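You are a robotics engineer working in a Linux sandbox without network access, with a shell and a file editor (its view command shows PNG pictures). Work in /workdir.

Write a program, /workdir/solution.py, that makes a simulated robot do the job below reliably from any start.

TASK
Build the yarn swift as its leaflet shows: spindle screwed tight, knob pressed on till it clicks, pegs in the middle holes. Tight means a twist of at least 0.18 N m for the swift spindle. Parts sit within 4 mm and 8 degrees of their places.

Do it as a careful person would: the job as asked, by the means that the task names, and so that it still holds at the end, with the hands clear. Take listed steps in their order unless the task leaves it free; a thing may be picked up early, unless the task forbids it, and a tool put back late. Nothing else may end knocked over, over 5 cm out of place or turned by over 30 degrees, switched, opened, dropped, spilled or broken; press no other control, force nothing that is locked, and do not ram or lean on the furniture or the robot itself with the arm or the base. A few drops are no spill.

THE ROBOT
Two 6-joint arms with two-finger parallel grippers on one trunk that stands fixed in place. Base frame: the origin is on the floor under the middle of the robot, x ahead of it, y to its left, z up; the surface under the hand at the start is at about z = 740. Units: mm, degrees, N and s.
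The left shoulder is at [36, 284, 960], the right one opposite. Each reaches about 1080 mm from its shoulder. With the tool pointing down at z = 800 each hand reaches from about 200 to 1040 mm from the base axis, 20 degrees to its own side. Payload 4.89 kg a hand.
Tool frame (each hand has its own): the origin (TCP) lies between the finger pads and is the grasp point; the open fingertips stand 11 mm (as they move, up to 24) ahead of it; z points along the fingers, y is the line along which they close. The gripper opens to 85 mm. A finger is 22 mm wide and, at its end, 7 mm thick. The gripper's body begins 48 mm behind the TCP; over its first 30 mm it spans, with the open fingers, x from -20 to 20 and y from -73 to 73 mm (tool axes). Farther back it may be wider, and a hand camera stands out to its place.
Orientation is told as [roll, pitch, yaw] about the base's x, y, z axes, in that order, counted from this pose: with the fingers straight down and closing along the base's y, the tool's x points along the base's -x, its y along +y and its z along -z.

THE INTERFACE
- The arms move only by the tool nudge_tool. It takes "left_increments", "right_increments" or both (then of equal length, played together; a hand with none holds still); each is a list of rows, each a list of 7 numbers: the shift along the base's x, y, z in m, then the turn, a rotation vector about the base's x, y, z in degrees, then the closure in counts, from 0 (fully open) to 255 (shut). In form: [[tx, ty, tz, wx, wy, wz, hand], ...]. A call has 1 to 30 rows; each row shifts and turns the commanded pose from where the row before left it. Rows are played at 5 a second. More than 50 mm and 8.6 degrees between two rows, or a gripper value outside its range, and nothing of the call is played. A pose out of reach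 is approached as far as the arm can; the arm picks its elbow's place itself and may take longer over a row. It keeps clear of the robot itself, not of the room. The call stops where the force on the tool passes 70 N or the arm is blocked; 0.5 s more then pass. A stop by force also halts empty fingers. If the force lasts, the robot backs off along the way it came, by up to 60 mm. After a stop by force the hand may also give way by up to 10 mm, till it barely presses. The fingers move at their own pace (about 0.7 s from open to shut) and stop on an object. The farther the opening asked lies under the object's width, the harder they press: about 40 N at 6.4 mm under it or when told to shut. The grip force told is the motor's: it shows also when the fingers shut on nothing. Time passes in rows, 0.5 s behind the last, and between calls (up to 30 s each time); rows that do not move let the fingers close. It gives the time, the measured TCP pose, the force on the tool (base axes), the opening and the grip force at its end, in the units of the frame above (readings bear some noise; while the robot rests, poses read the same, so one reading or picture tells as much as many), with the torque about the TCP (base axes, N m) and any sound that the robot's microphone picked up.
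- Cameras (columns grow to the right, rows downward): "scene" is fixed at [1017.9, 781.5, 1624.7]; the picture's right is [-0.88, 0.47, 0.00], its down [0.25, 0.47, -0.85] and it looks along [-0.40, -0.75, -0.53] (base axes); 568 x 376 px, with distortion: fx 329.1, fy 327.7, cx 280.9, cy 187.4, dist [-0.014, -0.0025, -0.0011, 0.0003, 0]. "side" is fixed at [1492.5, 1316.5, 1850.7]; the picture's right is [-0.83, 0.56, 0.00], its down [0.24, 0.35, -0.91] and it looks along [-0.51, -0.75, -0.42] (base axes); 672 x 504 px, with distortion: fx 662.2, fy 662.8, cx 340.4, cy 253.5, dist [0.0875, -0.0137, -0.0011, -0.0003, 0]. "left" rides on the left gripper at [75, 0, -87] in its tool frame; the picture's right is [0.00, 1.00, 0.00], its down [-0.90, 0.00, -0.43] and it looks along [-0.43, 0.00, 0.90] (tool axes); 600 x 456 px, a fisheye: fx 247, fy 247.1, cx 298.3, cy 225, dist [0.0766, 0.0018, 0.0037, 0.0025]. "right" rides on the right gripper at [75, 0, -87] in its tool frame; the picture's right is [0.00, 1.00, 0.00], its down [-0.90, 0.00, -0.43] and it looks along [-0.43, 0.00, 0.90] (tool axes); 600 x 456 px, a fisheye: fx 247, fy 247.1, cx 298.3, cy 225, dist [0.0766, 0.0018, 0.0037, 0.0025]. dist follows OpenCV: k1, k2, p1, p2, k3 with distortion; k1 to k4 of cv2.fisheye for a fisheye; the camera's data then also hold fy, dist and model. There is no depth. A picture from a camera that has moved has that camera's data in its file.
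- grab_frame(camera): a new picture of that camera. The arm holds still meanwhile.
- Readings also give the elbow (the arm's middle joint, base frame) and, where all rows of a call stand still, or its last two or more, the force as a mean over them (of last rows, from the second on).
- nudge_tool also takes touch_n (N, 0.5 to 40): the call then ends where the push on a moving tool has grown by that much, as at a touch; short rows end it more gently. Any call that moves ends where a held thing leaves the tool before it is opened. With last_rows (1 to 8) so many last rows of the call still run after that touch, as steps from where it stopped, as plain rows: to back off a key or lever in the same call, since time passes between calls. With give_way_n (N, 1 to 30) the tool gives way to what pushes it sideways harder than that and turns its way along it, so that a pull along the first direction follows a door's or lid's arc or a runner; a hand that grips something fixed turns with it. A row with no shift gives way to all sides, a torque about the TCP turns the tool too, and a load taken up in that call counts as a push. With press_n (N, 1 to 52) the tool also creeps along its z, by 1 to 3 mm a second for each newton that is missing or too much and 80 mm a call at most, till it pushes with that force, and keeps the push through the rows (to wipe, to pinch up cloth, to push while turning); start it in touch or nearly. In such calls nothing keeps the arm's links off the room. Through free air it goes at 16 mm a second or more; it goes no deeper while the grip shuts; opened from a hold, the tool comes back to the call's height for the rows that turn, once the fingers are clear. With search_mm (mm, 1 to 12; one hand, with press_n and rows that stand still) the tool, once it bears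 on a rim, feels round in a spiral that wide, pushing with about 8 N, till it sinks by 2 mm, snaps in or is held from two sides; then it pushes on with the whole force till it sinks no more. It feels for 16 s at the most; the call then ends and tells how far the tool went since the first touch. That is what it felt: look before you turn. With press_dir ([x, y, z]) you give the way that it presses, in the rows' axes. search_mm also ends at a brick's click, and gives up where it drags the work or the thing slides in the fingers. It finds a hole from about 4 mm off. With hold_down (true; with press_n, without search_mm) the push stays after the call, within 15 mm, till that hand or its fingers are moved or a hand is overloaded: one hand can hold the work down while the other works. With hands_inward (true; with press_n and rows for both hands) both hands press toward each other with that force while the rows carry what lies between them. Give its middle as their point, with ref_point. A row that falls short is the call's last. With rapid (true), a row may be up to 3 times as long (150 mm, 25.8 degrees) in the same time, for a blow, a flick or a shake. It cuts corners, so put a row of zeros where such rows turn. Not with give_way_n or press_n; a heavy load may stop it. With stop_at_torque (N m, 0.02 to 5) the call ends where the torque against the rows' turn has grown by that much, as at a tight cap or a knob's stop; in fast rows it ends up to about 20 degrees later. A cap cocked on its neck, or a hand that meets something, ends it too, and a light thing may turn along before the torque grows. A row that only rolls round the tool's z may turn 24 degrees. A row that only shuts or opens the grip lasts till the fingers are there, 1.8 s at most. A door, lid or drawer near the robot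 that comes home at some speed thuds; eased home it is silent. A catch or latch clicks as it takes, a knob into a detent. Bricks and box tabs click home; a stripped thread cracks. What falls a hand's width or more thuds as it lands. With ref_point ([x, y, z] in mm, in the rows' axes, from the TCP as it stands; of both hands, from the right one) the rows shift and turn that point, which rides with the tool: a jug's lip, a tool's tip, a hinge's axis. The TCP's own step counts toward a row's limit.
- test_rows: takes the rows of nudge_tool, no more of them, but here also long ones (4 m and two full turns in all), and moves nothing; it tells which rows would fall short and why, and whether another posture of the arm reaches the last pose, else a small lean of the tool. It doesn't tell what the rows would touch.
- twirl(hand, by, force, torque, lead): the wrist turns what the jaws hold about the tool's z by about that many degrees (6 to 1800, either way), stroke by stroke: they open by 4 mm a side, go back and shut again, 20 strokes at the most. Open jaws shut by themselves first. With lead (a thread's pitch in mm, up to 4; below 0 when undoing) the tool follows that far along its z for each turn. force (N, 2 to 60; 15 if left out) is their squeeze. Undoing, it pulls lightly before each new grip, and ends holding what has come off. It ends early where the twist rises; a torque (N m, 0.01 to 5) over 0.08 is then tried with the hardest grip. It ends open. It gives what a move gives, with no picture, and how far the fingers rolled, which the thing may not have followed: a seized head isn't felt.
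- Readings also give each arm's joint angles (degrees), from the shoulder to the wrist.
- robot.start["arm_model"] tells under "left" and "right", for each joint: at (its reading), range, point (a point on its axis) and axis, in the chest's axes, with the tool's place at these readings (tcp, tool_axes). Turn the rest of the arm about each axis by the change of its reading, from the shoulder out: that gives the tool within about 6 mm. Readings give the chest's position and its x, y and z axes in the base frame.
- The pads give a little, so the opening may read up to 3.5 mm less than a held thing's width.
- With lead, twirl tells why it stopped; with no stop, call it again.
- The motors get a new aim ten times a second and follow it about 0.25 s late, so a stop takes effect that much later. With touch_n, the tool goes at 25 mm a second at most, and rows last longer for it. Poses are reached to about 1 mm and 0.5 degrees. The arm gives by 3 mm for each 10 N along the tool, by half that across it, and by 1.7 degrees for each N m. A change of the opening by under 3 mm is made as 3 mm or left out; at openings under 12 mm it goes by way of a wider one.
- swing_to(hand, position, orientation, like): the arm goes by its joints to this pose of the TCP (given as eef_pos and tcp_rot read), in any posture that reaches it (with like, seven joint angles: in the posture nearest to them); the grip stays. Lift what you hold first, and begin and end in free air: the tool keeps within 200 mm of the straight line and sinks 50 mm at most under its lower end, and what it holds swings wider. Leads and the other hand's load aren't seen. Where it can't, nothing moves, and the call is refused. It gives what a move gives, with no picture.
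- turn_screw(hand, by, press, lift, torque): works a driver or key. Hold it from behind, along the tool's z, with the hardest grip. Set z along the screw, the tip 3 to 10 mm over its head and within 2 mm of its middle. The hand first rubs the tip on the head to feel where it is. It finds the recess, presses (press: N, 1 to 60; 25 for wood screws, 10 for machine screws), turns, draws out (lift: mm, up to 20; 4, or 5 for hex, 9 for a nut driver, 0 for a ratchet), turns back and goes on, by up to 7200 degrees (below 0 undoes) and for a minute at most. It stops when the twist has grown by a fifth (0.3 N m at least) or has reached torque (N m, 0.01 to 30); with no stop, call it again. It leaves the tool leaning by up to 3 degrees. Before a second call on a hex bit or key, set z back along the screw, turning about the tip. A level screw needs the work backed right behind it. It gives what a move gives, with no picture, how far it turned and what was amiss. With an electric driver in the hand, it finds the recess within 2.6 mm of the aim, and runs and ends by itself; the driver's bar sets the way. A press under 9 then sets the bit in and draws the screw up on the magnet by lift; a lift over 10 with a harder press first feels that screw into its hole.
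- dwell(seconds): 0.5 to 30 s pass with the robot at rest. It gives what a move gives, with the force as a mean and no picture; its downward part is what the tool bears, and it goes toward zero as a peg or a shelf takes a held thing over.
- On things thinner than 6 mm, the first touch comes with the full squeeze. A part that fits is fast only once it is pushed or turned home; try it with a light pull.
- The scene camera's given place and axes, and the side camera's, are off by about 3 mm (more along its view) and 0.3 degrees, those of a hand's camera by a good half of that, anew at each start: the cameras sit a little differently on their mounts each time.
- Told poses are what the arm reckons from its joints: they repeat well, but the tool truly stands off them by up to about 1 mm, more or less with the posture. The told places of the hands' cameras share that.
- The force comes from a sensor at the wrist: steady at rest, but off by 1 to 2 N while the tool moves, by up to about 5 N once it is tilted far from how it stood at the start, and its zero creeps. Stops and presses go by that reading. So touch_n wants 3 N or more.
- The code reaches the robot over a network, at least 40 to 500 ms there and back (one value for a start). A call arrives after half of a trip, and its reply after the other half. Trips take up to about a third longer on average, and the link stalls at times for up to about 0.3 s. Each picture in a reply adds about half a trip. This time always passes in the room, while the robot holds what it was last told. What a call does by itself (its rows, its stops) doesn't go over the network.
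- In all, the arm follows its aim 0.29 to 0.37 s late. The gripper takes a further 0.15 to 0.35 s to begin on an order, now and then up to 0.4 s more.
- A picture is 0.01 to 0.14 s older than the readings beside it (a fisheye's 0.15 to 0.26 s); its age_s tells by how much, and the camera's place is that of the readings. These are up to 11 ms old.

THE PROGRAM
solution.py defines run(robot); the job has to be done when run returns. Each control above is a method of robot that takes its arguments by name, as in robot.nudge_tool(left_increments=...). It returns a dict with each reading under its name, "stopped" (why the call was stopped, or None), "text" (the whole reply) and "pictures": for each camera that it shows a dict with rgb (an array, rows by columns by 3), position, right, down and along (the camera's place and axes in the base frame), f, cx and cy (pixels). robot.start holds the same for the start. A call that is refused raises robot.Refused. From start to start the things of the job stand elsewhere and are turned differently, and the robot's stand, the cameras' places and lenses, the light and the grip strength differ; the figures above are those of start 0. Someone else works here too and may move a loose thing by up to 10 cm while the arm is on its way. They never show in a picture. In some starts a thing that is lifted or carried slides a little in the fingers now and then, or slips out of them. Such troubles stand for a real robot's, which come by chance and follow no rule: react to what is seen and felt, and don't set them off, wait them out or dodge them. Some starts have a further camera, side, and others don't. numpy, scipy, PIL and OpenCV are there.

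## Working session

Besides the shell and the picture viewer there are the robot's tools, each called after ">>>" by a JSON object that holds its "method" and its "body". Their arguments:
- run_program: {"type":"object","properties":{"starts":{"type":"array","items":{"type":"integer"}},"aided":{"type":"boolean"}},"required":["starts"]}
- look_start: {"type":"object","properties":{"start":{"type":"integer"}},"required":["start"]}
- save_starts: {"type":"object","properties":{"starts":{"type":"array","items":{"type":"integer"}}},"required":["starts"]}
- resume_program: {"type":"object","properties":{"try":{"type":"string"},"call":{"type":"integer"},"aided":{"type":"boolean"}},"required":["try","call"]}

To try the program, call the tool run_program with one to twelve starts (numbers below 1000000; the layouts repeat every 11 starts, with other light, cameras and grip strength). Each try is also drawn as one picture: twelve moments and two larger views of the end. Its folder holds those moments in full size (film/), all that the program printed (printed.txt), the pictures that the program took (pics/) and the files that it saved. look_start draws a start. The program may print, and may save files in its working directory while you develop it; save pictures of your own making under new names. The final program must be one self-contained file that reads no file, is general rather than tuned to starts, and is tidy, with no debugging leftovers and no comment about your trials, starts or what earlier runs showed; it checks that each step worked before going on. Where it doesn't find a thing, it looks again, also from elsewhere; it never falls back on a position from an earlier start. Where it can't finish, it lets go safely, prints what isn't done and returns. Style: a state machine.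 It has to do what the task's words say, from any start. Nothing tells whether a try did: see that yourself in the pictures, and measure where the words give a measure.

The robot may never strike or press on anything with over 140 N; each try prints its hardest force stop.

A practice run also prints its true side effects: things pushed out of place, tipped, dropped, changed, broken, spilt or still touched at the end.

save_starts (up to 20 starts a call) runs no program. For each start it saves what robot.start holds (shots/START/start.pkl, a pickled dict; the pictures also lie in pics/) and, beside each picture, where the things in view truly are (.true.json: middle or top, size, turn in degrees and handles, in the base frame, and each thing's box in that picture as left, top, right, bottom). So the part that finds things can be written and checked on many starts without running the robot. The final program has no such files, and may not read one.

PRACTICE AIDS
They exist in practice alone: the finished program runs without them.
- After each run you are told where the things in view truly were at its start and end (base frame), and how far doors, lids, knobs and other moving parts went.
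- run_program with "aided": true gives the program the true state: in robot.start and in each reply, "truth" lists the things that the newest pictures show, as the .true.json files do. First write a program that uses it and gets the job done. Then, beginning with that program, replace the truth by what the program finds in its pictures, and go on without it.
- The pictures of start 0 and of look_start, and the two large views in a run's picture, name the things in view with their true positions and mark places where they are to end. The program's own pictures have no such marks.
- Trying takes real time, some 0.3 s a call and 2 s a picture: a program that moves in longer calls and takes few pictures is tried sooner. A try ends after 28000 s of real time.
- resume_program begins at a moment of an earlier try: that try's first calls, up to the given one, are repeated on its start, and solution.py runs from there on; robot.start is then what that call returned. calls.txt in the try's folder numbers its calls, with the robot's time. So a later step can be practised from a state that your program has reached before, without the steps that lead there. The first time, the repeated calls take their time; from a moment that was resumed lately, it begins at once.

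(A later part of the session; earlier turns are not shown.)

```bash
cd /workdir && cat dev/bias.py dev/dbg.py dev/mkres.py dev/res.py dev/f.sh dev/sm.py
```

```text
exec(open('/workdir/dev/rv.py').read())
class R: start={'left_eef_pos':[0,0,0],'left_tcp_rot':[0,0,0],'left_finger_gap':12}
def cases(kind,pattern=('021','023','026','032')):
    for d in sorted(glob.glob('/workdir/runs/0*')):
        run=os.path.basename(d)
        if run[:3] not in pattern or not os.path.exists(d+'/snaps.pkl'): continue
        S=snaps(run); ns=list(S)
        for i,n in enumerate(ns):
            s=S[n]
            if s['state']=='align' and S[ns[i-1]]['state']=='pick' and s['job']['held'] and s['truth']:
                sc=scene_at(run,n)
                if sc.part.kind is kind and sc.to_do[0] is kind and sc.site is not None and norm((sc.part.pose.p-sc.site.p)[:2])<100: yield run,ns[i-1],n,sc,s
def job_for(sc,v):
    job=Job(R); job.scene,job.part,job.held=sc,sc.part,sc.held
    job.hand.reply={'left_eef_pos':v.tool.p,'left_tcp_rot':Rotation.from_matrix(v.tool.R@DOWN).as_euler('xyz',degrees=True),'left_finger_gap':12}
    return job
def truths(kind,s,sc):
    T=s['truth']; part=sc.part
    me=min((x for x in T if ('swift peg' if kind is PEG else 'roller') in x['name']),key=lambda x:norm(vec(*x['centre'])-part.pose.out([0,0,22.5*(kind is PEG)])))
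    if kind is PEG: c=[vec(*x['centre'])+k*90*towards(x['yaw']) for x in T if 'arm' in x['name'] for k in(-1,1)]
    else: c=[vec(*x['centre']) for x in T if 'swift peg' in x['name']]
    return vec(*me['centre']),min(c,key=lambda p:norm((p-part.pose.p)[:2]))
if __name__=='__main__':
    kind={'peg':PEG,'roller':ROLLER}[sys.argv[1]]; rows=[]
    for run,pk,n,sc,s in cases(kind):
        v=view_of(run,n); job=job_for(sc,v); part=sc.part; before=part.pose; tp,th=truths(kind,s,sc)
        host,pt=min(sc.free_seats(kind),key=lambda h:norm((h[0].pose.out(h[1])-part.pose.p)[:2]))
        try: job.find_held(v)
        except Setback: continue
        sc.locate_swift([v]); play=1 if host.kind is PEG else .3
        sc.refit([v],host,spread((.5,.5,.1),(play,play,.3)),FINE); h=host.pose.out(pt)
        ax=lambda d:(d*(1,1,0))@v.tool.R
        rows.append((int(run.split('start')[1]),*ax(before.p-tp)[:2],*ax(part.pose.p-tp)[:2],*ax(h-th)[:2],host.pose.p[2]-(792 if kind is PEG else 800)))
    A=np.array(rows); np.set_printoptions(precision=2)
    for k in np.unique(A[:,0]):
        B=A[A[:,0]==k]; print(int(k),len(B),'pick',B[:,1:3].mean(0),'held',B[:,3:5].mean(0),'seat',B[:,5:7].mean(0),'rel',(B[:,5:7]-B[:,3:5]).mean(0),'dz',B[:,7].mean().round(2))
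    for name,d in (('seat-held',A[:,5:7]-A[:,3:5]),('seat-pick',A[:,5:7]-A[:,1:3])): print(name,len(d),d.mean(0),d.std(0))
# ---- development wrapper
import pickle, time, traceback
np.set_printoptions(precision=1, suppress=True, linewidth=200)
_L = open('log.txt', 'w')
_snaps = []
_DROPS, _SEED = {}, 0
#CONFIG
def log(*a):
    print(*a, file=_L, flush=True)
class _Proxy:
    def __init__(s, r):
        s.rng, s.dropped, s.entered, s.decided = np.random.default_rng(_SEED + int(abs(r.start['left_eef_pos'][0]) * 10)), [], 0, -1
        s.r, s.start, s.Refused, s.n, s.truth, s.last, s.job, s.state = r, r.start, r.Refused, 0, [], r.start, None, ''
    def nudge_tool(s, **k):
        s.n += 1
        rows = k.get('left_increments', [])
        if s.state == 'carry' and len(rows) >= 7 and s.job.move.step and s.job.held is not None and rows[0][6] == 255 and s.decided != s.entered:
            s.decided = s.entered
            name = s.job.part.kind.name
            if s.rng.random() < _DROPS.get(name, 0) and s.dropped.count(name) < (2 if name in ('peg', 'roller') else 1):
                s.dropped.append(name)
                cut = int(s.rng.integers(3, len(rows) - 2)); c = 255 * (1 - (s.last['left_finger_gap'] + 12) / OPEN)
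                s.r.nudge_tool(left_increments=rows[:cut] + [r[:6] + [c] for r in rows[cut:cut + 3]]); s.n += 1
                o = s.last = dict(s.r.nudge_tool(left_increments=[[0] * 6 + [255]] * 2)); o['stopped'] = 'TEST DROP'
                log(f"      TESTDROP #{s.n} {name} row {cut}/{len(rows)} at {(Pose(o['left_eef_pos'], s.job.hand.aim.R) @ s.job.held).p}")
                return o
        o = s.last = s.r.nudge_tool(**k)
        opts = {a: b for a, b in k.items() if 'increments' not in a and a != 'press_dir'}
        extra = [l for l in o['text'].split('\n') if not l.startswith(('left_', 'right_', 'chest', 't:', 'left joints', 'right joints'))]
        tr = {x['name']: x['yaw'] for x in o.get('truth') or []}
        if s.state == 'screw' and 'swift spindle' in tr and 'upper swift foot' in tr: extra.append(f"rel {wrap(tr['swift spindle'] - tr['upper swift foot'])} foot {tr['upper swift foot']}")
        if opts or o['stopped'] or any('heard' in l for l in extra):
            log(f"      #{s.n} {o['t']} {opts} p {vec(*o['left_eef_pos'])} F {o['left_force']} M {o['left_moment']} gap {o['left_finger_gap']} | {' / '.join(e[:110] for e in extra)}")
        return o
    def grab_frame(s, **k):
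        s.n += 1
        o = s.r.grab_frame(**k)
        s.truth = o.get('truth') or s.truth
        pic = o['pictures']['left']
        _snaps.append(dict(n=s.n, state=s.state, t=s.last['t'], pic={a: b for a, b in pic.items() if a != 'rgb'}, reply={a: b for a, b in s.last.items() if a.startswith('left')}, truth=s.truth, job=_state(s.job)))
        cv2.imwrite(f'v{s.n:04d}.png', np.asarray(pic['rgb'])[:, :, ::-1]) if _KEEP else None
        return o
_KEEP = False
def _state(j):
    d = lambda ts: [(t.kind.name, t.pose.p, t.pose.R) for t in ts]
    P = lambda p: p and (p.p, p.R)
    sc = j.scene
    return dict(loose=d(sc.loose), built=d(sc.built), fixtures=d(sc.fixtures), site=P(sc.site), mount=P(j.hand.mount), held=P(j.held), clutter=sc.clutter.astype(np.float32),
                part=sc.things.index(j.part) if j.part in sc.things else None, twists=list(j.twists), screwed=j.screwed, presses=j.presses)
_KEY = {'lower foot': 'lower', 'upper foot': 'upper', 'lower arm': 'arm', 'upper arm': 'arm', 'peg block': 'block', 'peg': 'swift peg'}
def _err(t, truth):
    c = [x for x in truth if _KEY.get(t.kind.name, t.kind.name) in x['name']]
    if not c or t.kind is LEAFLET: return ''
    mid = t.pose.out((t.shape.skin.max(0) + t.shape.skin.min(0)) / 2)
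    x = min(c, key=lambda x: norm(vec(*x['centre']) - mid) + (0 if t.kind.round else abs(wrap(t.pose.yaw - x['yaw'], 180))))
    return f"err {mid - x['centre']}" + (f" yaw {wrap(t.pose.yaw - x['yaw'], 180):.1f}" if not t.kind.round else '') + f" ttilt {x.get('tilt')}"
_refit = Scene.refit
def _refit2(self, views, thing, *a):
    before = thing.pose
    e = _refit(self, views, thing, *a)
    if thing is _J.part or not e.good and len(views) > 1 or a:
        log(f"      refit {thing.kind.name} {thing.pose.p} d {thing.pose.p - before.p} w {turn_of(thing.pose.R @ before.R.T)} shown {e.shown:.1f} col {e.colour:.2f} bare {e.bare:.2f} edges {e.edges:.2f} votes {e.votes} {'' if e.good else 'BAD'} {_err(thing, _J.robot.truth)}")
    return e
Scene.refit = _refit2
_locate = Scene.locate_swift
def _locate2(self, views):
    before = [t.pose for t in self.built]
    ok = _locate(self, views)
    for i in {0, min(4, len(before) - 1) if len(before) > 4 else 0}:
        t = self.built[i]; e = Evidence(views, t, self.things)
        log(f"      swift {t.kind.name} {t.pose.p} yaw {t.pose.yaw:.1f} d {t.pose.p - before[i].p} w {turn_of(t.pose.R @ before[i].R.T)} edges {e.edges:.2f} {'' if ok else 'BAD'} {_err(t, _J.robot.truth)}")
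    return ok
Scene.locate_swift = _locate2
_detect = Scene.detect
def _detect2(self, views):
    _detect(self, views); missing = self.missing
    log('      detect: missing', [k.name for k in missing], 'clutter', len(self.clutter), [(t.kind.name, t.pose.p.round().tolist(), round(tilt(t.pose.R[:, 2]))) for t in self.fixtures + self.loose])
    return missing
Scene.detect = _detect2
def _wrap(name):
    f = getattr(Job, name)
    def g(self):
        r = self.robot; r.state = name; r.entered += 1
        log(f"#{r.n} t={r.last['t']} {name} {self.part.kind.name if self.part else ''}")
        try:
            nxt = f(self)
        except Setback as e:
            log(f'   SETBACK #{r.n} in {name}: {e}'); raise
        finally:
            pickle.dump(_snaps, open('snaps.pkl', 'wb'))
        if name in ('plan', 'inspect') and isinstance(self.move, Turning):
            log(f'      TURNING {self.move.angle:.1f} width {self.move.grip.width} at {self.move.grip.pose.p}')
        if name == 'plan' and isinstance(self.move, Move):
            m = self.move
            log(f"      {'FIT' if m.step else 'SHIFT'} {m.grip.source.p} -> {m.target.p} width {m.grip.width:.0f} spare {m.grip.spare} lean {tilt(-m.grip.pose.R[:, 2]):.0f} roll {Posture(m.grip.pose).roll:.0f}")
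        if name == 'calibrate':
            log('      mount', np.round(self.hand.mount.p, 2).tolist(), np.round(turn_of(self.hand.mount.R), 2).tolist())
        if name == 'lower' and self.held:
            log('      high', (self.hand.pose @ self.held).p - self.move.target.p)
        if name == 'pick' and self.held:
            log('      gap', self.hand.gap, 'held', self.held.p)
        return nxt
    g.__name__ = name
    setattr(Job, name, g)
for _n in 'park survey look_closer calibrate choose examine plan drag pick carry align lower release count_in screw press_knob inspect turn_arms recover leave'.split():
    _wrap(_n)
def run(robot):
    global _J
    p = _Proxy(robot); _J = p.job = Job(p)
    try:
        _J.run()
    except Exception:
        log(traceback.format_exc()); raise
    log('END', p.last['t'], p.n)
import sys,pickle,base64,os,subprocess
run,n=sys.argv[1],int(sys.argv[2])
s=min((s for s in pickle.load(open(f'/workdir/runs/{run}/snaps.pkl','rb')) if s['n']>n),key=lambda s:s['n'])
os.environ['CONFIG']=os.environ.get('CONFIG','')+f"\n_N={n}\n_STATE={base64.b64encode(pickle.dumps(s['job']))!r}"
subprocess.run(['python3','/workdir/dev/build.py','dbg','res'])
# ---- development: take up an earlier try
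def run(robot):
    global _J
    import base64
    j = pickle.loads(base64.b64decode(_STATE)); K = {k.name: k for k in set(STEPS) | {BLOCK, LEAFLET}}
    p = _Proxy(robot); p.n = _N; _J = p.job = job = Job(p); sc = job.scene
    sc.loose, sc.built, sc.fixtures = [[Thing(K[k], Pose(q, Rotation.from_matrix(R).as_matrix())) for k, q, R in j[key]] for key in ('loose', 'built', 'fixtures')]
    sc.clutter, sc.site = j['clutter'], Pose(*j['site']); job.hand.mount = Pose(*j['mount']); job.calibrated = True
    job.twists, job.screwed, job.hand.sounds, job.progress = j['twists'], j['screwed'], ['snap'], len(sc.built)
    job.hand.closure = 255.0 if job.hand.gap < 80 else 0.0
    job.park = job.survey
    try:
        job.run()
    except Exception:
        log(traceback.format_exc()); raise
    log('END', p.last['t'], p.n)
f () 
{ 
    awk -v a=$2 -v b=$3 '{ if (match($0,/#[0-9]+/)) {n=substr($0,RSTART+1,RLENGTH-1)+0}; if (n>=a && n<=b) print }' runs/$1/log.txt | cut -c1-${4:-230}
}
import sys,re,glob
for d in sorted(glob.glob(f'/workdir/runs/{sys.argv[1]}_*')):
    L=open(d+'/log.txt').read().split('\n'); print('==',d.split('/')[-1],L[-2][:60]); st=''; cnt=0; seen=set()
    for i,l in enumerate(L):
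        if l.startswith('#'):
            if ' align ' in l and ' align ' in st: print('  realign',l)
            st=l; cnt=0
            if re.search(r' (drag|turn_arms|look_closer) ',l) and l.split()[2] not in seen: print('  ',l); seen.add(l.split()[2]) if 'closer' in l else 0
        elif 'SETBACK' in l:
            key=l.split(' in ',1)[1]
            if key not in seen or 'to be seen' not in l: print('  ',st,'|',l.strip()[:150])
            seen.add(key)
        elif 'SHIFT' in l or 'TURNING' in l or 'TESTDROP' in l: print('  ',st,l.strip())
        elif 'search_mm' in l: print('   search',st,re.findall(r'first touch: (\[.*?\])',l),l.split('|')[-1].split('/')[-1][-60:])
        elif 'Traceback' in l: print('\n'.join(L[i:]))
        elif l.strip().startswith('refit'):
            cnt+=1
            if cnt==6 and ' align ' in st: print('   multistart',st)
```

```bash
cd /workdir && export OMP_NUM_THREADS=1 && (time python3 dev/bias.py peg) 2>&1 | tail -30 & cd /workdir && OMP_NUM_THREADS=1 python3 dev/bias.py roller > /tmp/bias_roller.txt 2>&1; wait; cat /tmp/bias_roller.txt
```

```text
4 4 pick [-0.54 -0.29] held [-0.57 -0.58] seat [ 0.21 -0.67] rel [ 0.79 -0.09] dz 0.27
100 4 pick [-0.61 -0.31] held [-0.6  -0.12] seat [ 0.51 -0.32] rel [ 1.11 -0.2 ] dz 0.71
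101 4 pick [0.28 0.61] held [-0.28  0.57] seat [0.37 0.18] rel [ 0.65 -0.39] dz 0.85
102 4 pick [-1.56  0.54] held [-1.7   0.49] seat [0.27 0.56] rel [1.97 0.07] dz 0.91
103 4 pick [-0.04 -0.91] held [-0.15 -0.87] seat [ 0.96 -0.65] rel [1.12 0.22] dz 0.27
104 4 pick [-0.98  0.07] held [-0.98 -0.2 ] seat [-0.69 -0.33] rel [ 0.29 -0.13] dz 0.55
105 4 pick [ 0.61 -0.61] held [ 0.4  -0.53] seat [ 0.15 -0.98] rel [-0.24 -0.45] dz 0.0
106 4 pick [-0.5  1. ] held [-0.56  0.82] seat [-0.62  1.57] rel [-0.05  0.75] dz -0.33
107 4 pick [ 1.45 -0.37] held [ 0.44 -0.35] seat [0.3  0.22] rel [-0.14  0.57] dz 0.35
120 4 pick [-0.57  0.3 ] held [-0.69  0.11] seat [-0.13 -0.12] rel [ 0.55 -0.23] dz 0.51
121 4 pick [-0.39  0.55] held [-0.55  0.6 ] seat [-0.02  0.6 ] rel [0.53 0.  ] dz 0.68
122 4 pick [-0.73  0.77] held [-1.1   0.66] seat [-0.35  0.18] rel [ 0.76 -0.48] dz 1.37
123 4 pick [0.14 0.6 ] held [-1.05  0.37] seat [-0.35  0.01] rel [ 0.7  -0.36] dz 0.51
124 4 pick [-0.52 -0.09] held [-0.7 -0.1] seat [0.48 0.05] rel [1.18 0.15] dz 0.75
125 4 pick [-1.18  0.28] held [-1.25  0.34] seat [-0.28  0.59] rel [0.97 0.25] dz 0.54
126 4 pick [-1.03 -0.07] held [-1.19 -0.08] seat [0.06 0.04] rel [1.25 0.12] dz 0.66
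127 4 pick [-0.14 -0.1 ] held [-0.24 -0.19] seat [ 0.47 -0.7 ] rel [ 0.71 -0.5 ] dz 0.55
137 4 pick [0.89 0.24] held [0.6  0.38] seat [1.61 0.97] rel [1.01 0.6 ] dz 0.84
seat-held 72 [ 0.73 -0.  ] [0.69 0.64]
seat-pick 72 [ 0.47 -0.06] [0.91 0.71]

real	0m37.264s
user	0m35.822s
sys	0m0.504s
4 4 pick [-0.51 -0.65] held [-0.53 -0.61] seat [ 7.61 12.  ] rel [ 8.15 12.61] dz 0.48
100 4 pick [-0.21 -0.34] held [-0.33  0.11] seat [0.83 0.02] rel [ 1.16 -0.09] dz 0.28
101 5 pick [-0.18  0.57] held [-0.26  0.66] seat [1.28 0.48] rel [ 1.54 -0.18] dz 0.59
102 4 pick [-0.52  0.59] held [-0.51  0.71] seat [0.91 0.33] rel [ 1.43 -0.38] dz 0.21
103 4 pick [ 0.17 -0.33] held [ 0.3  -0.54] seat [ 1.63 -0.41] rel [1.33 0.13] dz 0.11
104 4 pick [-0.47 -0.57] held [-0.61 -0.41] seat [ 0.22 -0.59] rel [ 0.83 -0.18] dz 0.39
105 7 pick [ 0.03 -0.66] held [-1.18 -0.56] seat [ 0.69 -0.7 ] rel [ 1.86 -0.14] dz 0.1
106 4 pick [-0.68  0.4 ] held [-0.96  0.25] seat [-0.17  0.54] rel [0.79 0.29] dz 0.44
107 4 pick [ 0.37 -0.44] held [ 0.22 -0.15] seat [0.94 0.16] rel [0.72 0.31] dz 0.64
120 4 pick [-0.89 -0.05] held [-0.69  0.07] seat [ 0.7  -0.01] rel [ 1.39 -0.08] dz -0.42
121 4 pick [-0.69  0.37] held [-0.83  0.28] seat [0.42 0.36] rel [1.26 0.08] dz -0.13
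122 4 pick [-1.    0.12] held [-1.34  0.52] seat [-0.04  0.44] rel [ 1.3  -0.08] dz -0.27
123 4 pick [-0.87 -0.22] held [-0.83 -0.13] seat [-0.14 -0.12] rel [0.69 0.01] dz 0.21
124 4 pick [ 0.22 -0.07] held [ 0.17 -0.09] seat [ 1.49 -0.18] rel [ 1.32 -0.08] dz -0.52
125 4 pick [-1.12  0.43] held [-1.27  0.36] seat [-0.16 -0.07] rel [ 1.11 -0.43] dz -1.11
126 4 pick [-1.09  0.04] held [-1.03 -0.14] seat [ 0.03 -0.1 ] rel [1.06 0.03] dz 0.19
127 4 pick [0.32 0.03] held [-0.17 -0.08] seat [1.08 0.07] rel [1.26 0.14] dz 1.05
137 4 pick [0.67 0.83] held [0.41 1.01] seat [1.65 1.45] rel [1.24 0.45] dz 0.48
seat-held 76 [1.59 0.64] [3.38 5.69]
seat-pick 76 [1.38 0.71] [3.37 5.72]
```

```bash
cd /workdir && cat src/p2.py
```

```text
# ---------------------------------------------------------------- seeing

# Middle and spread of each colour as (log red/green, log blue/green, log green), counted from the table's colour.
COLOURS = {
    'table': ((0, 0, -0.1), (0.045, 0.06, 0.5)),
    'blue': ((-0.17, 0.57, -0.7), (0.12, 0.18, 0.6)),
    'red': ((1.05, 0.14, -0.8), (0.25, 0.1, 0.6)),
    'grey': ((0.14, 0.15, 0.1), (0.06, 0.08, 0.5)),
    'brass': ((0.38, -0.62, -0.4), (0.09, 0.16, 0.45)),
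    'light wood': ((0.4, -0.27, -0.15), (0.06, 0.08, 0.35)),
    'dark wood': ((0.44, -0.08, -0.6), (0.08, 0.08, 0.32)),
    'black': ((0.23, 0.05, -1.55), (0.1, 0.1, 0.28)),
}
TABLE_HUE = vec(-0.12, -0.34)
OPPONENT = np.array([[0.3, 1.3, 0], [0.5, -1.3, -0.9], [0.2, 0, 0.9]], np.float32)


def sample(image, uv):
    return cv2.remap(image, uv[..., 0].astype(np.float32), uv[..., 1].astype(np.float32), cv2.INTER_LINEAR,
                     borderMode=cv2.BORDER_REPLICATE)


def colour_shares(rgb):
    """For each colour, how likely each pixel is to show it. The table in the picture serves as the white balance."""
    logs = np.log(cv2.GaussianBlur(rgb, (0, 0), 0.6) + 8)
    tone = np.dstack([logs[..., 0] - logs[..., 1], logs[..., 2] - logs[..., 1], logs[..., 1]])
    pixels, table = tone[::3, ::3].reshape(-1, 3), np.r_[TABLE_HUE, 4.9]
    for radius in (0.14, 0.1, 0.07, 0.07):
        near = pixels[norm(pixels[:, :2] - table[:2]) < radius]
        if len(near) > 200:
            table = np.median(near, 0)
    odds = {name: np.exp(-0.5 * (((tone - table - middle) / spread) ** 2).sum(2)).astype(np.float32)
            for name, (middle, spread) in COLOURS.items()}
    total = sum(odds.values()) + 0.002
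    return {name: value / total for name, value in odds.items()}


class View:
    """A picture of the hand's fisheye camera. The mount corrects its told place; the blinds are the gripper's parts."""

    def __init__(self, picture, mount, blinds):
        axes = np.array([picture['right'], picture['down'], picture['along']], float).T
        self.told = Pose(picture['position'], Rotation.from_matrix(axes).as_matrix())
        self.camera = self.told @ mount
        self.focal, self.centre = vec(picture['f'], picture['fy']), vec(picture['cx'], picture['cy'])
        self.bend = np.r_[picture['dist'][3::-1], 1.0]
        rgb = cv2.GaussianBlur(np.asarray(picture['rgb'], np.float32), (0, 0), 0.6)
        self.contrast, self.shares = rgb @ OPPONENT, colour_shares(rgb)
        rows, columns = np.indices(rgb.shape[:2])
        usable = (norm((np.dstack([columns, rows]) - self.centre) / self.focal) < 1.18).astype(np.uint8)
        for X in blinds:
            cv2.fillConvexPoly(usable, cv2.convexHull(np.rint(self.project(X)).astype(np.int32)), 0)
        self.usable = cv2.erode(usable, np.ones((5, 5))) > 0
        self.usable[:3] = self.usable[-3:] = self.usable[:, :3] = self.usable[:, -3:] = False

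    def project(self, X):
        d = self.camera.into(X)
        off_axis = np.maximum(norm(d[..., :2]), 1e-9)
        angle = np.arctan2(off_axis, d[..., 2])
        return self.centre + self.focal * d[..., :2] * (angle * np.polyval(self.bend, angle ** 2) / off_axis)[..., None]

    def pixels(self, X, others=()):
        """Where points lie in the picture, and which of them are in plain sight."""
        uv = self.project(X)
        height, width = self.usable.shape
        seen = self.usable[np.clip(uv[:, 1], 0, height - 1).astype(int), np.clip(uv[:, 0], 0, width - 1).astype(int)]
        for other in others:
            sight, offset = unit(X - self.camera.p), other.pose.p - self.camera.p
            behind = seen & (offset @ offset - (sight @ offset) ** 2 < (other.shape.radius + 2) ** 2)
            if behind.any():
                seen[behind] = ~other.shape.hides(other.pose.into(X[behind]), other.pose.into(self.camera.p), 1.0)
        return uv, seen

    def share(self, colours, uv):
        height, width = self.usable.shape
        at = np.clip(uv[:, 1] + 0.5, 0, height - 1).astype(int), np.clip(uv[:, 0] + 0.5, 0, width - 1).astype(int)
        return sum(self.shares[colour][at] for colour in colours)

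    def edges(self, thing, others, reach):
        """Match a thing's predicted edges with the nearest ones in the picture, up to `reach` pixels away.

        Gives the edge points, the pixels by which each moves across its edge for a mm along x, y and z,
        the pixels to the edge found, and that edge's strength.
        """
        eye = thing.pose.into(self.camera.p)
        X, T = thing.shape.edges(eye)
        front = ~thing.shape.hides(X, eye, -0.15)
        X, T = thing.pose.out(X[front]), T[front] @ thing.pose.R.T
        uv, seen = self.pixels(X, others)
        X, T, uv = X[seen], T[seen], uv[seen]
        if not len(X):
            return X, X, np.zeros(0), np.zeros(0)
        along = unit(self.project(X + 0.1 * T) - uv)
        across = along[:, ::-1] * (-1, 1)
        gain = np.stack([((self.project(X + 0.05 * e) - uv) * across).sum(1) / 0.05 for e in np.eye(3)], 1)
        steps = np.arange(-math.ceil(reach) - 1.5, math.ceil(reach) + 1.6, 0.5)
        grid = uv[:, None] + steps[:, None] * across[:, None]
        profile = sum(sample(self.contrast, grid + k * along[:, None]) for k in (-1, 0, 1)) / 3
        slope = norm(profile[:, 2:] - profile[:, :-2])
        strength = (slope / ((profile[:, 2:, 0] + profile[:, :-2, 0]) / 2 + 25))[:, 1:-1]
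        a, b, c = slope[:, :-2], slope[:, 1:-1], slope[:, 2:]
        offset = np.clip(steps[2:-2] + 0.25 * (a - c) / np.minimum(a - 2 * b + c, -1e-6), -50, 50)
        merit = (b >= a) * (b > c) * np.minimum(strength, 0.3) * np.exp(-0.5 * (offset / (0.6 * reach + 0.3)) ** 2)
        best = np.arange(len(X)), merit.argmax(1)
        found = merit[best] > 0
        return X, gain, found * offset[best], found * np.clip((strength[best] - 0.025) / 0.1, 0, 1)


WIDE, COARSE, FINE = (12, 9, 7, 5, 3, 2, 1.5, 1.5), (7, 5, 3, 2, 1.5, 1.5), (3, 2, 1.5, 1.5)


def spread(shift, turning, axes=np.eye(3)):
    """The weight matrix of a guess that may be off by so many mm along, and degrees about, the given axes."""
    both = np.kron(np.eye(2), axes)
    return both @ np.diag(np.r_[shift, turning] ** -2.0) @ both.T


def fit(views, guesses, others=(), reaches=COARSE, mount=None):
    """Move things, given as (thing, spread), until their edges match the views.

    With a spread for the mount, the camera's place on the hand is fitted as well.
    """
    things, size = [thing for thing, _ in guesses], 6 * len(guesses) + 6
    prior = np.zeros((size, size))
    for i, weights in enumerate([w for _, w in guesses] + [np.eye(6) * 1e10 if mount is None else mount]):
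        prior[6 * i:6 * i + 6, 6 * i:6 * i + 6] = weights
    moved = np.zeros(size)
    for reach in reaches:
        matches = []
        for view, (i, thing) in itertools.product(views, enumerate(things)):
            X, gain, offset, strength = view.edges(thing, [t for t in (*things, *others) if t is not thing], reach)
            J = np.zeros((len(X), size))
            J[:, 6 * i:6 * i + 6] = np.c_[gain, np.radians(np.cross(X - thing.pose.p, gain))]
            J[:, -6:] = -np.c_[gain @ view.camera.R, np.radians(np.cross(X - view.camera.p, gain)) @ view.camera.R]
            matches.append((J, offset, strength))
        J, offset, strength = join(matches)
        step = np.zeros(size)
        for scale in (reach / 2, reach / 3, reach / 4):
            weighted = J.T * strength / (4 * scale ** 2 + 4 * (offset - J @ step) ** 2)
            step = np.linalg.solve(weighted @ J + prior, weighted @ offset - prior @ moved)
        moved += step
        for thing, change in zip(things, step.reshape(-1, 6)):
            thing.pose = Pose(thing.pose.p + change[:3], turn(change[3:]) @ thing.pose.R)
        for view in views if mount is not None else ():
            view.camera = view.camera @ Pose(step[-6:-3], turn(step[-3:]))


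class Evidence:
    """How well the views bear out that a thing is where it is thought to be.

    shown: how much of it is in sight, counted in whole views; colour, bare: the parts of that which show its
    colours and the table's; edges: the part of its edges that is found, along the direction where that is least;
    votes: edge points found less edge points missed.
    """

    def __init__(self, views, thing, others=()):
        others = [t for t in others if t is not thing]
        core = thing.pose.out(thing.shape.core)
        colour, bare = join([(view.share(thing.kind.colours, uv[seen]), view.share(['table'], uv[seen]))
                             for view in views for uv, seen in [view.pixels(core, others)]])
        _, gain, offset, strength = join([view.edges(thing, others, 2) for view in views])
        found, way = (np.abs(offset) < 1.1) & (strength > 0.15), unit(gain[:, :2])
        self.shown = len(colour) / len(core)
        self.colour, self.bare = colour.sum() / max(len(colour), 1), bare.sum() / max(len(bare), 1)
        self.edges = np.linalg.eigvals(np.linalg.solve(way.T @ way + np.eye(2), way[found].T @ way[found])).real.min()
        self.votes = 2 * found.sum() - len(found)
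        sharp = self.votes > len(found) / 4
        coloured = self.colour > 0.2 or (sharp and self.edges > 0.6)  # glare can wash the colour out
        self.good = coloured and self.bare < 0.2 and self.edges > (0.25 if sharp else 0.4)


class Map:
    """The table seen from above, put together from several views."""
    CELL, CORNER, SIZE = 2.0, vec(200, -660), (510, 560)
    XY = CORNER + CELL * np.moveaxis(np.indices(SIZE), 0, -1)

    def __init__(self, views, area=None, screens=()):
        self.views, self.screens = views, list(screens)
        self.area = np.ones(self.SIZE, bool) if area is None else area
        self.near = cv2.dilate(self.area.astype(np.uint8), np.ones((31, 31))) > 0

    @classmethod
    def cells(cls, X):
        cells = np.rint((X[..., :2] - cls.CORNER) / cls.CELL).astype(int)
        return np.clip(cells[..., 0], 0, cls.SIZE[0] - 1), np.clip(cells[..., 1], 0, cls.SIZE[1] - 1)

    @classmethod
    def spacing(cls, *point_sets):
        """Each cell's distance from the nearest of some points."""
        empty = np.ones(cls.SIZE, np.uint8)
        for X in point_sets:
            empty[cls.cells(X)] = 0
        return np.minimum(cls.CELL * cv2.distanceTransform(empty, cv2.DIST_L2, cv2.DIST_MASK_PRECISE), 1000)

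    def shares(self, colours, z):
        """For each view, the share of some colours in each cell at a height, and whether it shows that cell.

        A view tells nothing of a cell that has a screen in front of it, or one of the same colour behind it.
        """
        X = np.c_[self.XY[self.near], np.full(self.near.sum(), z)]
        shares, shown = (np.zeros((len(self.views), *self.SIZE), np.float32) for _ in range(2))
        alike = [thing for thing in self.screens if set(thing.kind.colours) & set(colours)]
        for i, view in enumerate(self.views):
            (uv, seen), eye = view.pixels(X, self.screens), view.camera.p
            seen[seen] = view.pixels(eye + (X[seen] - eye) * (eye[2] - TABLE) / (eye[2] - z), alike)[1]
            shares[i, self.near], shown[i, self.near] = view.share(colours, uv) * seen, seen
        return shares, shown

    def layer(self, colours, z):
        shares, shown = self.shares(colours, z)
        return shares.sum(0) / np.maximum(shown.sum(0), 1)

    def table_top(self):
        """The cells that lie on the table: the convex hull of the largest patch of its colour."""
        bare = (self.layer(['table'], TABLE) > 0.45).astype(np.uint8)
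        bare = cv2.morphologyEx(bare, cv2.MORPH_OPEN, np.ones((7, 7)))
        count, labels, stats, _ = cv2.connectedComponentsWithStats(bare)
        top = np.zeros(self.SIZE, np.uint8)
        if count > 1:
            patch = cv2.findNonZero((labels == 1 + stats[1:, cv2.CC_STAT_AREA].argmax()).astype(np.uint8))
            cv2.fillConvexPoly(top, cv2.convexHull(patch), 1)
        return top > 0

    def covered(self):
        """1 in the cells that some view shows but none shows bare."""
        shares, shown = self.shares(['table'], TABLE)
        return ((shown.max(0) > 0) & (shares.max(0) < 0.2)).astype(np.uint8)

    def clutter(self, height):
        """Points that stand for whatever covers the table besides the screens, taken to be of some height."""
        cells = cv2.morphologyEx(self.covered() * self.area, cv2.MORPH_OPEN, np.ones((7, 7)))[::4, ::4] > 0
        X = np.c_[self.XY[::4, ::4][cells], np.full(cells.sum(), TABLE)]
        for thing in self.screens if len(X) else ():
            X = X[cKDTree(thing.skin[:, :2]).query(X[:, :2])[0] > 12]
        return np.concatenate([X + z * UP for z in range(15, height, 40)])

    def candidates(self, kind, rest, level, known, count):
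        """The likeliest poses of a thing that rests in some attitude at some level, by its colour and footprint."""
        skin = kind.shape.skin @ rest.T
        low = skin[skin[:, 2] < skin[:, 2].min() + (10 if kind is LEAFLET else 100)]
        middle = (low.max(0) + low.min(0)) / 2
        origin = vec(-middle[0], -middle[1], level - skin[:, 2].min())
        z = origin[2] + (middle[2] if np.ptp(low[:, 2]) < 50 else low[:, 2].max() - 6)
        layer = self.covered().astype(np.float32) if kind is LEAFLET else self.layer(kind.colours, z)
        half = int((norm(low - middle).max() + 14) / self.CELL)
        best, best_yaw = np.full(self.SIZE, -1, np.float32), np.zeros(self.SIZE)
        for yaw in [0] if kind.round and abs(rest[2, 2]) > 0.9 else np.arange(0, 180, 12 if kind.round else 3):
            cells = np.rint(((low - middle) @ about_z(yaw).T)[:, :2] / self.CELL).astype(np.int32) + half
            inside = np.zeros((2 * half + 1,) * 2, np.uint8)
            if kind.round:
                inside[cells[:, 0], cells[:, 1]] = 1
                inside = cv2.morphologyEx(inside, cv2.MORPH_CLOSE, np.ones((7, 7)))
            else:
                cv2.fillConvexPoly(inside, cv2.convexHull(cells[:, ::-1].copy()), 1)
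            around = cv2.dilate(inside, np.ones((11, 11))) - cv2.dilate(inside, np.ones((3, 3)))
            score = cv2.filter2D(layer, -1, (inside / inside.sum() - around / around.sum()).astype(np.float32))
            best_yaw[score > best] = yaw
            best = np.maximum(best, score)
        best *= self.area & (norm(self.XY - SHOULDER[:2]) < REACH + kind.shape.radius)
        peaks = (best == cv2.dilate(best, np.ones((15, 15)))) & (best > 0.2)
        X, yaws, scores = np.c_[self.XY[peaks], np.full(peaks.sum(), z)], best_yaw[peaks], best[peaks]
        free = np.all([thing.distance(X) > 2 for thing in known] + [scores > 0], 0)
        order = [i for i in np.argsort(-scores) if free[i]][:count]
        return [Pose([*X[i, :2], 0], about_z(yaws[i])) @ Pose(origin, rest) for i in order]


def resting(thing, slack=5.0, sag=0.3):
    """How a thing at rest may differ from its guessed pose: on the table it stays level unless it can rock."""
    axis = thing.pose.R[:, 2]
    if thing.kind.round and 20 < tilt(axis) < 160:
        return spread((slack, slack, 2), (0.01, 8, 2 * slack), about_z(heading(axis)))
    if not thing.kind.round and abs(thing.pose.R[2, 0]) > 0.035:
        return spread((slack, slack, 4), (4, 4, slack))
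    if thing.kind is LEAFLET or thing.pose.p[2] < TABLE + 28:
        return spread((slack, slack, sag), (0.01, 0.01, 0.01 if thing.kind.round else slack))
    return spread((slack, slack, 1), (1, 1, 0.01 if thing.kind.round else slack))


def borne(thing, others):
    """Tell whether a thing touches the table or another thing."""
    return thing.skin[:, 2].min() < TABLE + 7 or any(other.distance(thing.skin).min() < 4 for other in others)


def overlap(a, b):
    if {a.kind, b.kind} == {PEG, BLOCK} or norm(a.pose.p - b.pose.p) > a.shape.radius + b.shape.radius:
        return False
    return min(a.distance(b.pose.out(b.shape.core)).min(), b.distance(a.pose.out(a.shape.core)).min()) < -1


def pick_out(views, guesses, wanted, known):
    """Fit guessed things to the views and keep the best borne out, as many of each kind as are wanted."""
    ranked, found, wanted = [], [], list(wanted)
    for thing in guesses:
        if not any(overlap(thing, other) for other in known):
            usual = abs(thing.pose.R[2, 2] - thing.kind.rests[0][2, 2]) < 0.005
            fit(views, [(thing, resting(thing))], known, WIDE if thing.kind is LEAFLET else COARSE)
            evidence = Evidence(views, thing, known)
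            plain = evidence.good and evidence.colour > 0.45 and evidence.shown > 0.5 and evidence.votes > 0
            if plain and borne(thing, known):
                ranked.append((evidence.votes * (1 if usual else 0.6 if thing.kind.round else 0.85), thing))
    for _, thing in sorted(ranked, key=lambda pair: -pair[0]):
        if thing.kind in wanted and not any(overlap(thing, other) for other in known + found):
            wanted.remove(thing.kind)
            found.append(thing)
    return found


def variants(guess, upset):
    """The poses that a footprint leaves open: a spindle either way round; after an upset, any face and a slant."""
    kind = guess.kind
    turns = [UPRIGHT, FLIPPED] if kind is SPINDLE else [UPRIGHT]
    if upset and not kind.round:
        turns = [turn([0, pitch, 0]) @ R for R in FACES for pitch in (0, 7, -7, 15, -15)]
    elif upset and kind in (SPINDLE, PEG, ROLLER) and abs(guess.pose.R[2, 2]) < 0.5:
        turns = [turn([0, pitch, 0]) @ R for R in turns for pitch in (0, 16, -16, 32, -32)]
    for R in turns:
        thing = Thing(kind, guess.pose @ Pose(R=R))
        yield Thing(kind, thing.pose.raised(guess.skin[:, 2].min() - thing.skin[:, 2].min()))


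def search(plan, wanted, known, level=TABLE, upset=False):
    """Find things of the wanted kinds that rest at some level. They lie as usual unless they may have been upset."""
    guesses = []
    for kind in dict.fromkeys(wanted):
        count = wanted.count(kind) + (4 if upset and kind.round else 2)
        for pose in (pose for rest in kind.rests for pose in plan.candidates(kind, rest, level, known, count)):
            guesses += variants(Thing(kind, pose), upset)
    return pick_out(plan.views, guesses, wanted, known)
```

```bash
cd /workdir && ls runs/031_start137 | head; cat runs/031_start137/printed.txt | head -30; sed -n '352,426p' runs/031_start137/calls.txt | cut -c1-260
```

```text
calls.txt
film
film.png
pics
printed.txt
solution.py
Setback: the swift is not seen where it stood.
Setback: the peg does not keep still.
Setback: the swift is not seen where it stood.
Setback: the swift is not seen where it stood.
Setback: the swift is not seen where it stood.
Setback: the swift is not seen where it stood.
Setback: the swift is not seen where it stood.
Setback: the swift is not seen where it stood.
Setback: the swift is not seen where it stood.
Setback: the swift is not seen where it stood.
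Setback: the swift is not seen where it stood.
Setback: the swift is not seen where it stood.
Setback: the swift is not seen where it stood.
Setback: the swift is not seen where it stood.
Not done: the peg is not fitted; the roller is not fitted; the knob has not clicked.
352 600.5 s grab_frame
353 607.7 s nudge_tool
354 610.1 s nudge_tool
355 611.1 s nudge_tool
356 611.2 s grab_frame
357 612.6 s nudge_tool
358 613.5 s nudge_tool
359 616.1 s nudge_tool
360 616.9 s nudge_tool
361 618.3 s nudge_tool
362 619.5 s nudge_tool
363 620.5 s nudge_tool
364 620.6 s grab_frame
365 622.4 s nudge_tool
366 624.9 s nudge_tool
367 626.3 s nudge_tool
368 643.7 s nudge_tool
369 645.4 s nudge_tool
370 646.8 s nudge_tool
371 647.7 s nudge_tool
372 647.8 s grab_frame
373 649.7 s nudge_tool
374 652.4 s nudge_tool
375 653.8 s nudge_tool
376 671.2 s nudge_tool
377 672.7 s nudge_tool
378 674.1 s nudge_tool
379 675.1 s nudge_tool
380 675.2 s grab_frame
381 676.9 s nudge_tool
382 677.9 s nudge_tool
383 680.6 s nudge_tool
384 682.2 s nudge_tool
385 699.6 s nudge_tool
386 700.6 s nudge_tool
387 700.7 s grab_frame
388 704.4 s nudge_tool
389 706.2 s nudge_tool
390 707.2 s nudge_tool
391 708.2 s nudge_tool
392 708.3 s grab_frame
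393 710.4 s nudge_tool
394 712.3 s nudge_tool
395 713.2 s nudge_tool
396 713.4 s grab_frame
397 714.7 s nudge_tool
398 716.5 s nudge_tool
399 717.9 s nudge_tool
400 719.5 s nudge_tool
401 720.4 s nudge_tool
402 723.1 s nudge_tool
403 725.2 s nudge_tool
404 726.2 s nudge_tool
405 726.3 s grab_frame
406 729.4 s nudge_tool
407 731.2 s nudge_tool
408 732.2 s nudge_tool
409 732.3 s grab_frame
410 733.6 s nudge_tool
411 735.7 s nudge_tool
412 736.7 s nudge_tool
413 738.5 s nudge_tool
414 739.5 s nudge_tool
415 739.6 s grab_frame
416 746.7 s nudge_tool
417 747.7 s nudge_tool
418 747.8 s grab_frame
419 749.2 s nudge_tool
420 751.8 s nudge_tool
421 753.4 s nudge_tool
422 755.1 s nudge_tool
423 756.5 s nudge_tool
424 757.4 s nudge_tool
425 757.5 s grab_frame
426 764.8 s nudge_tool
```

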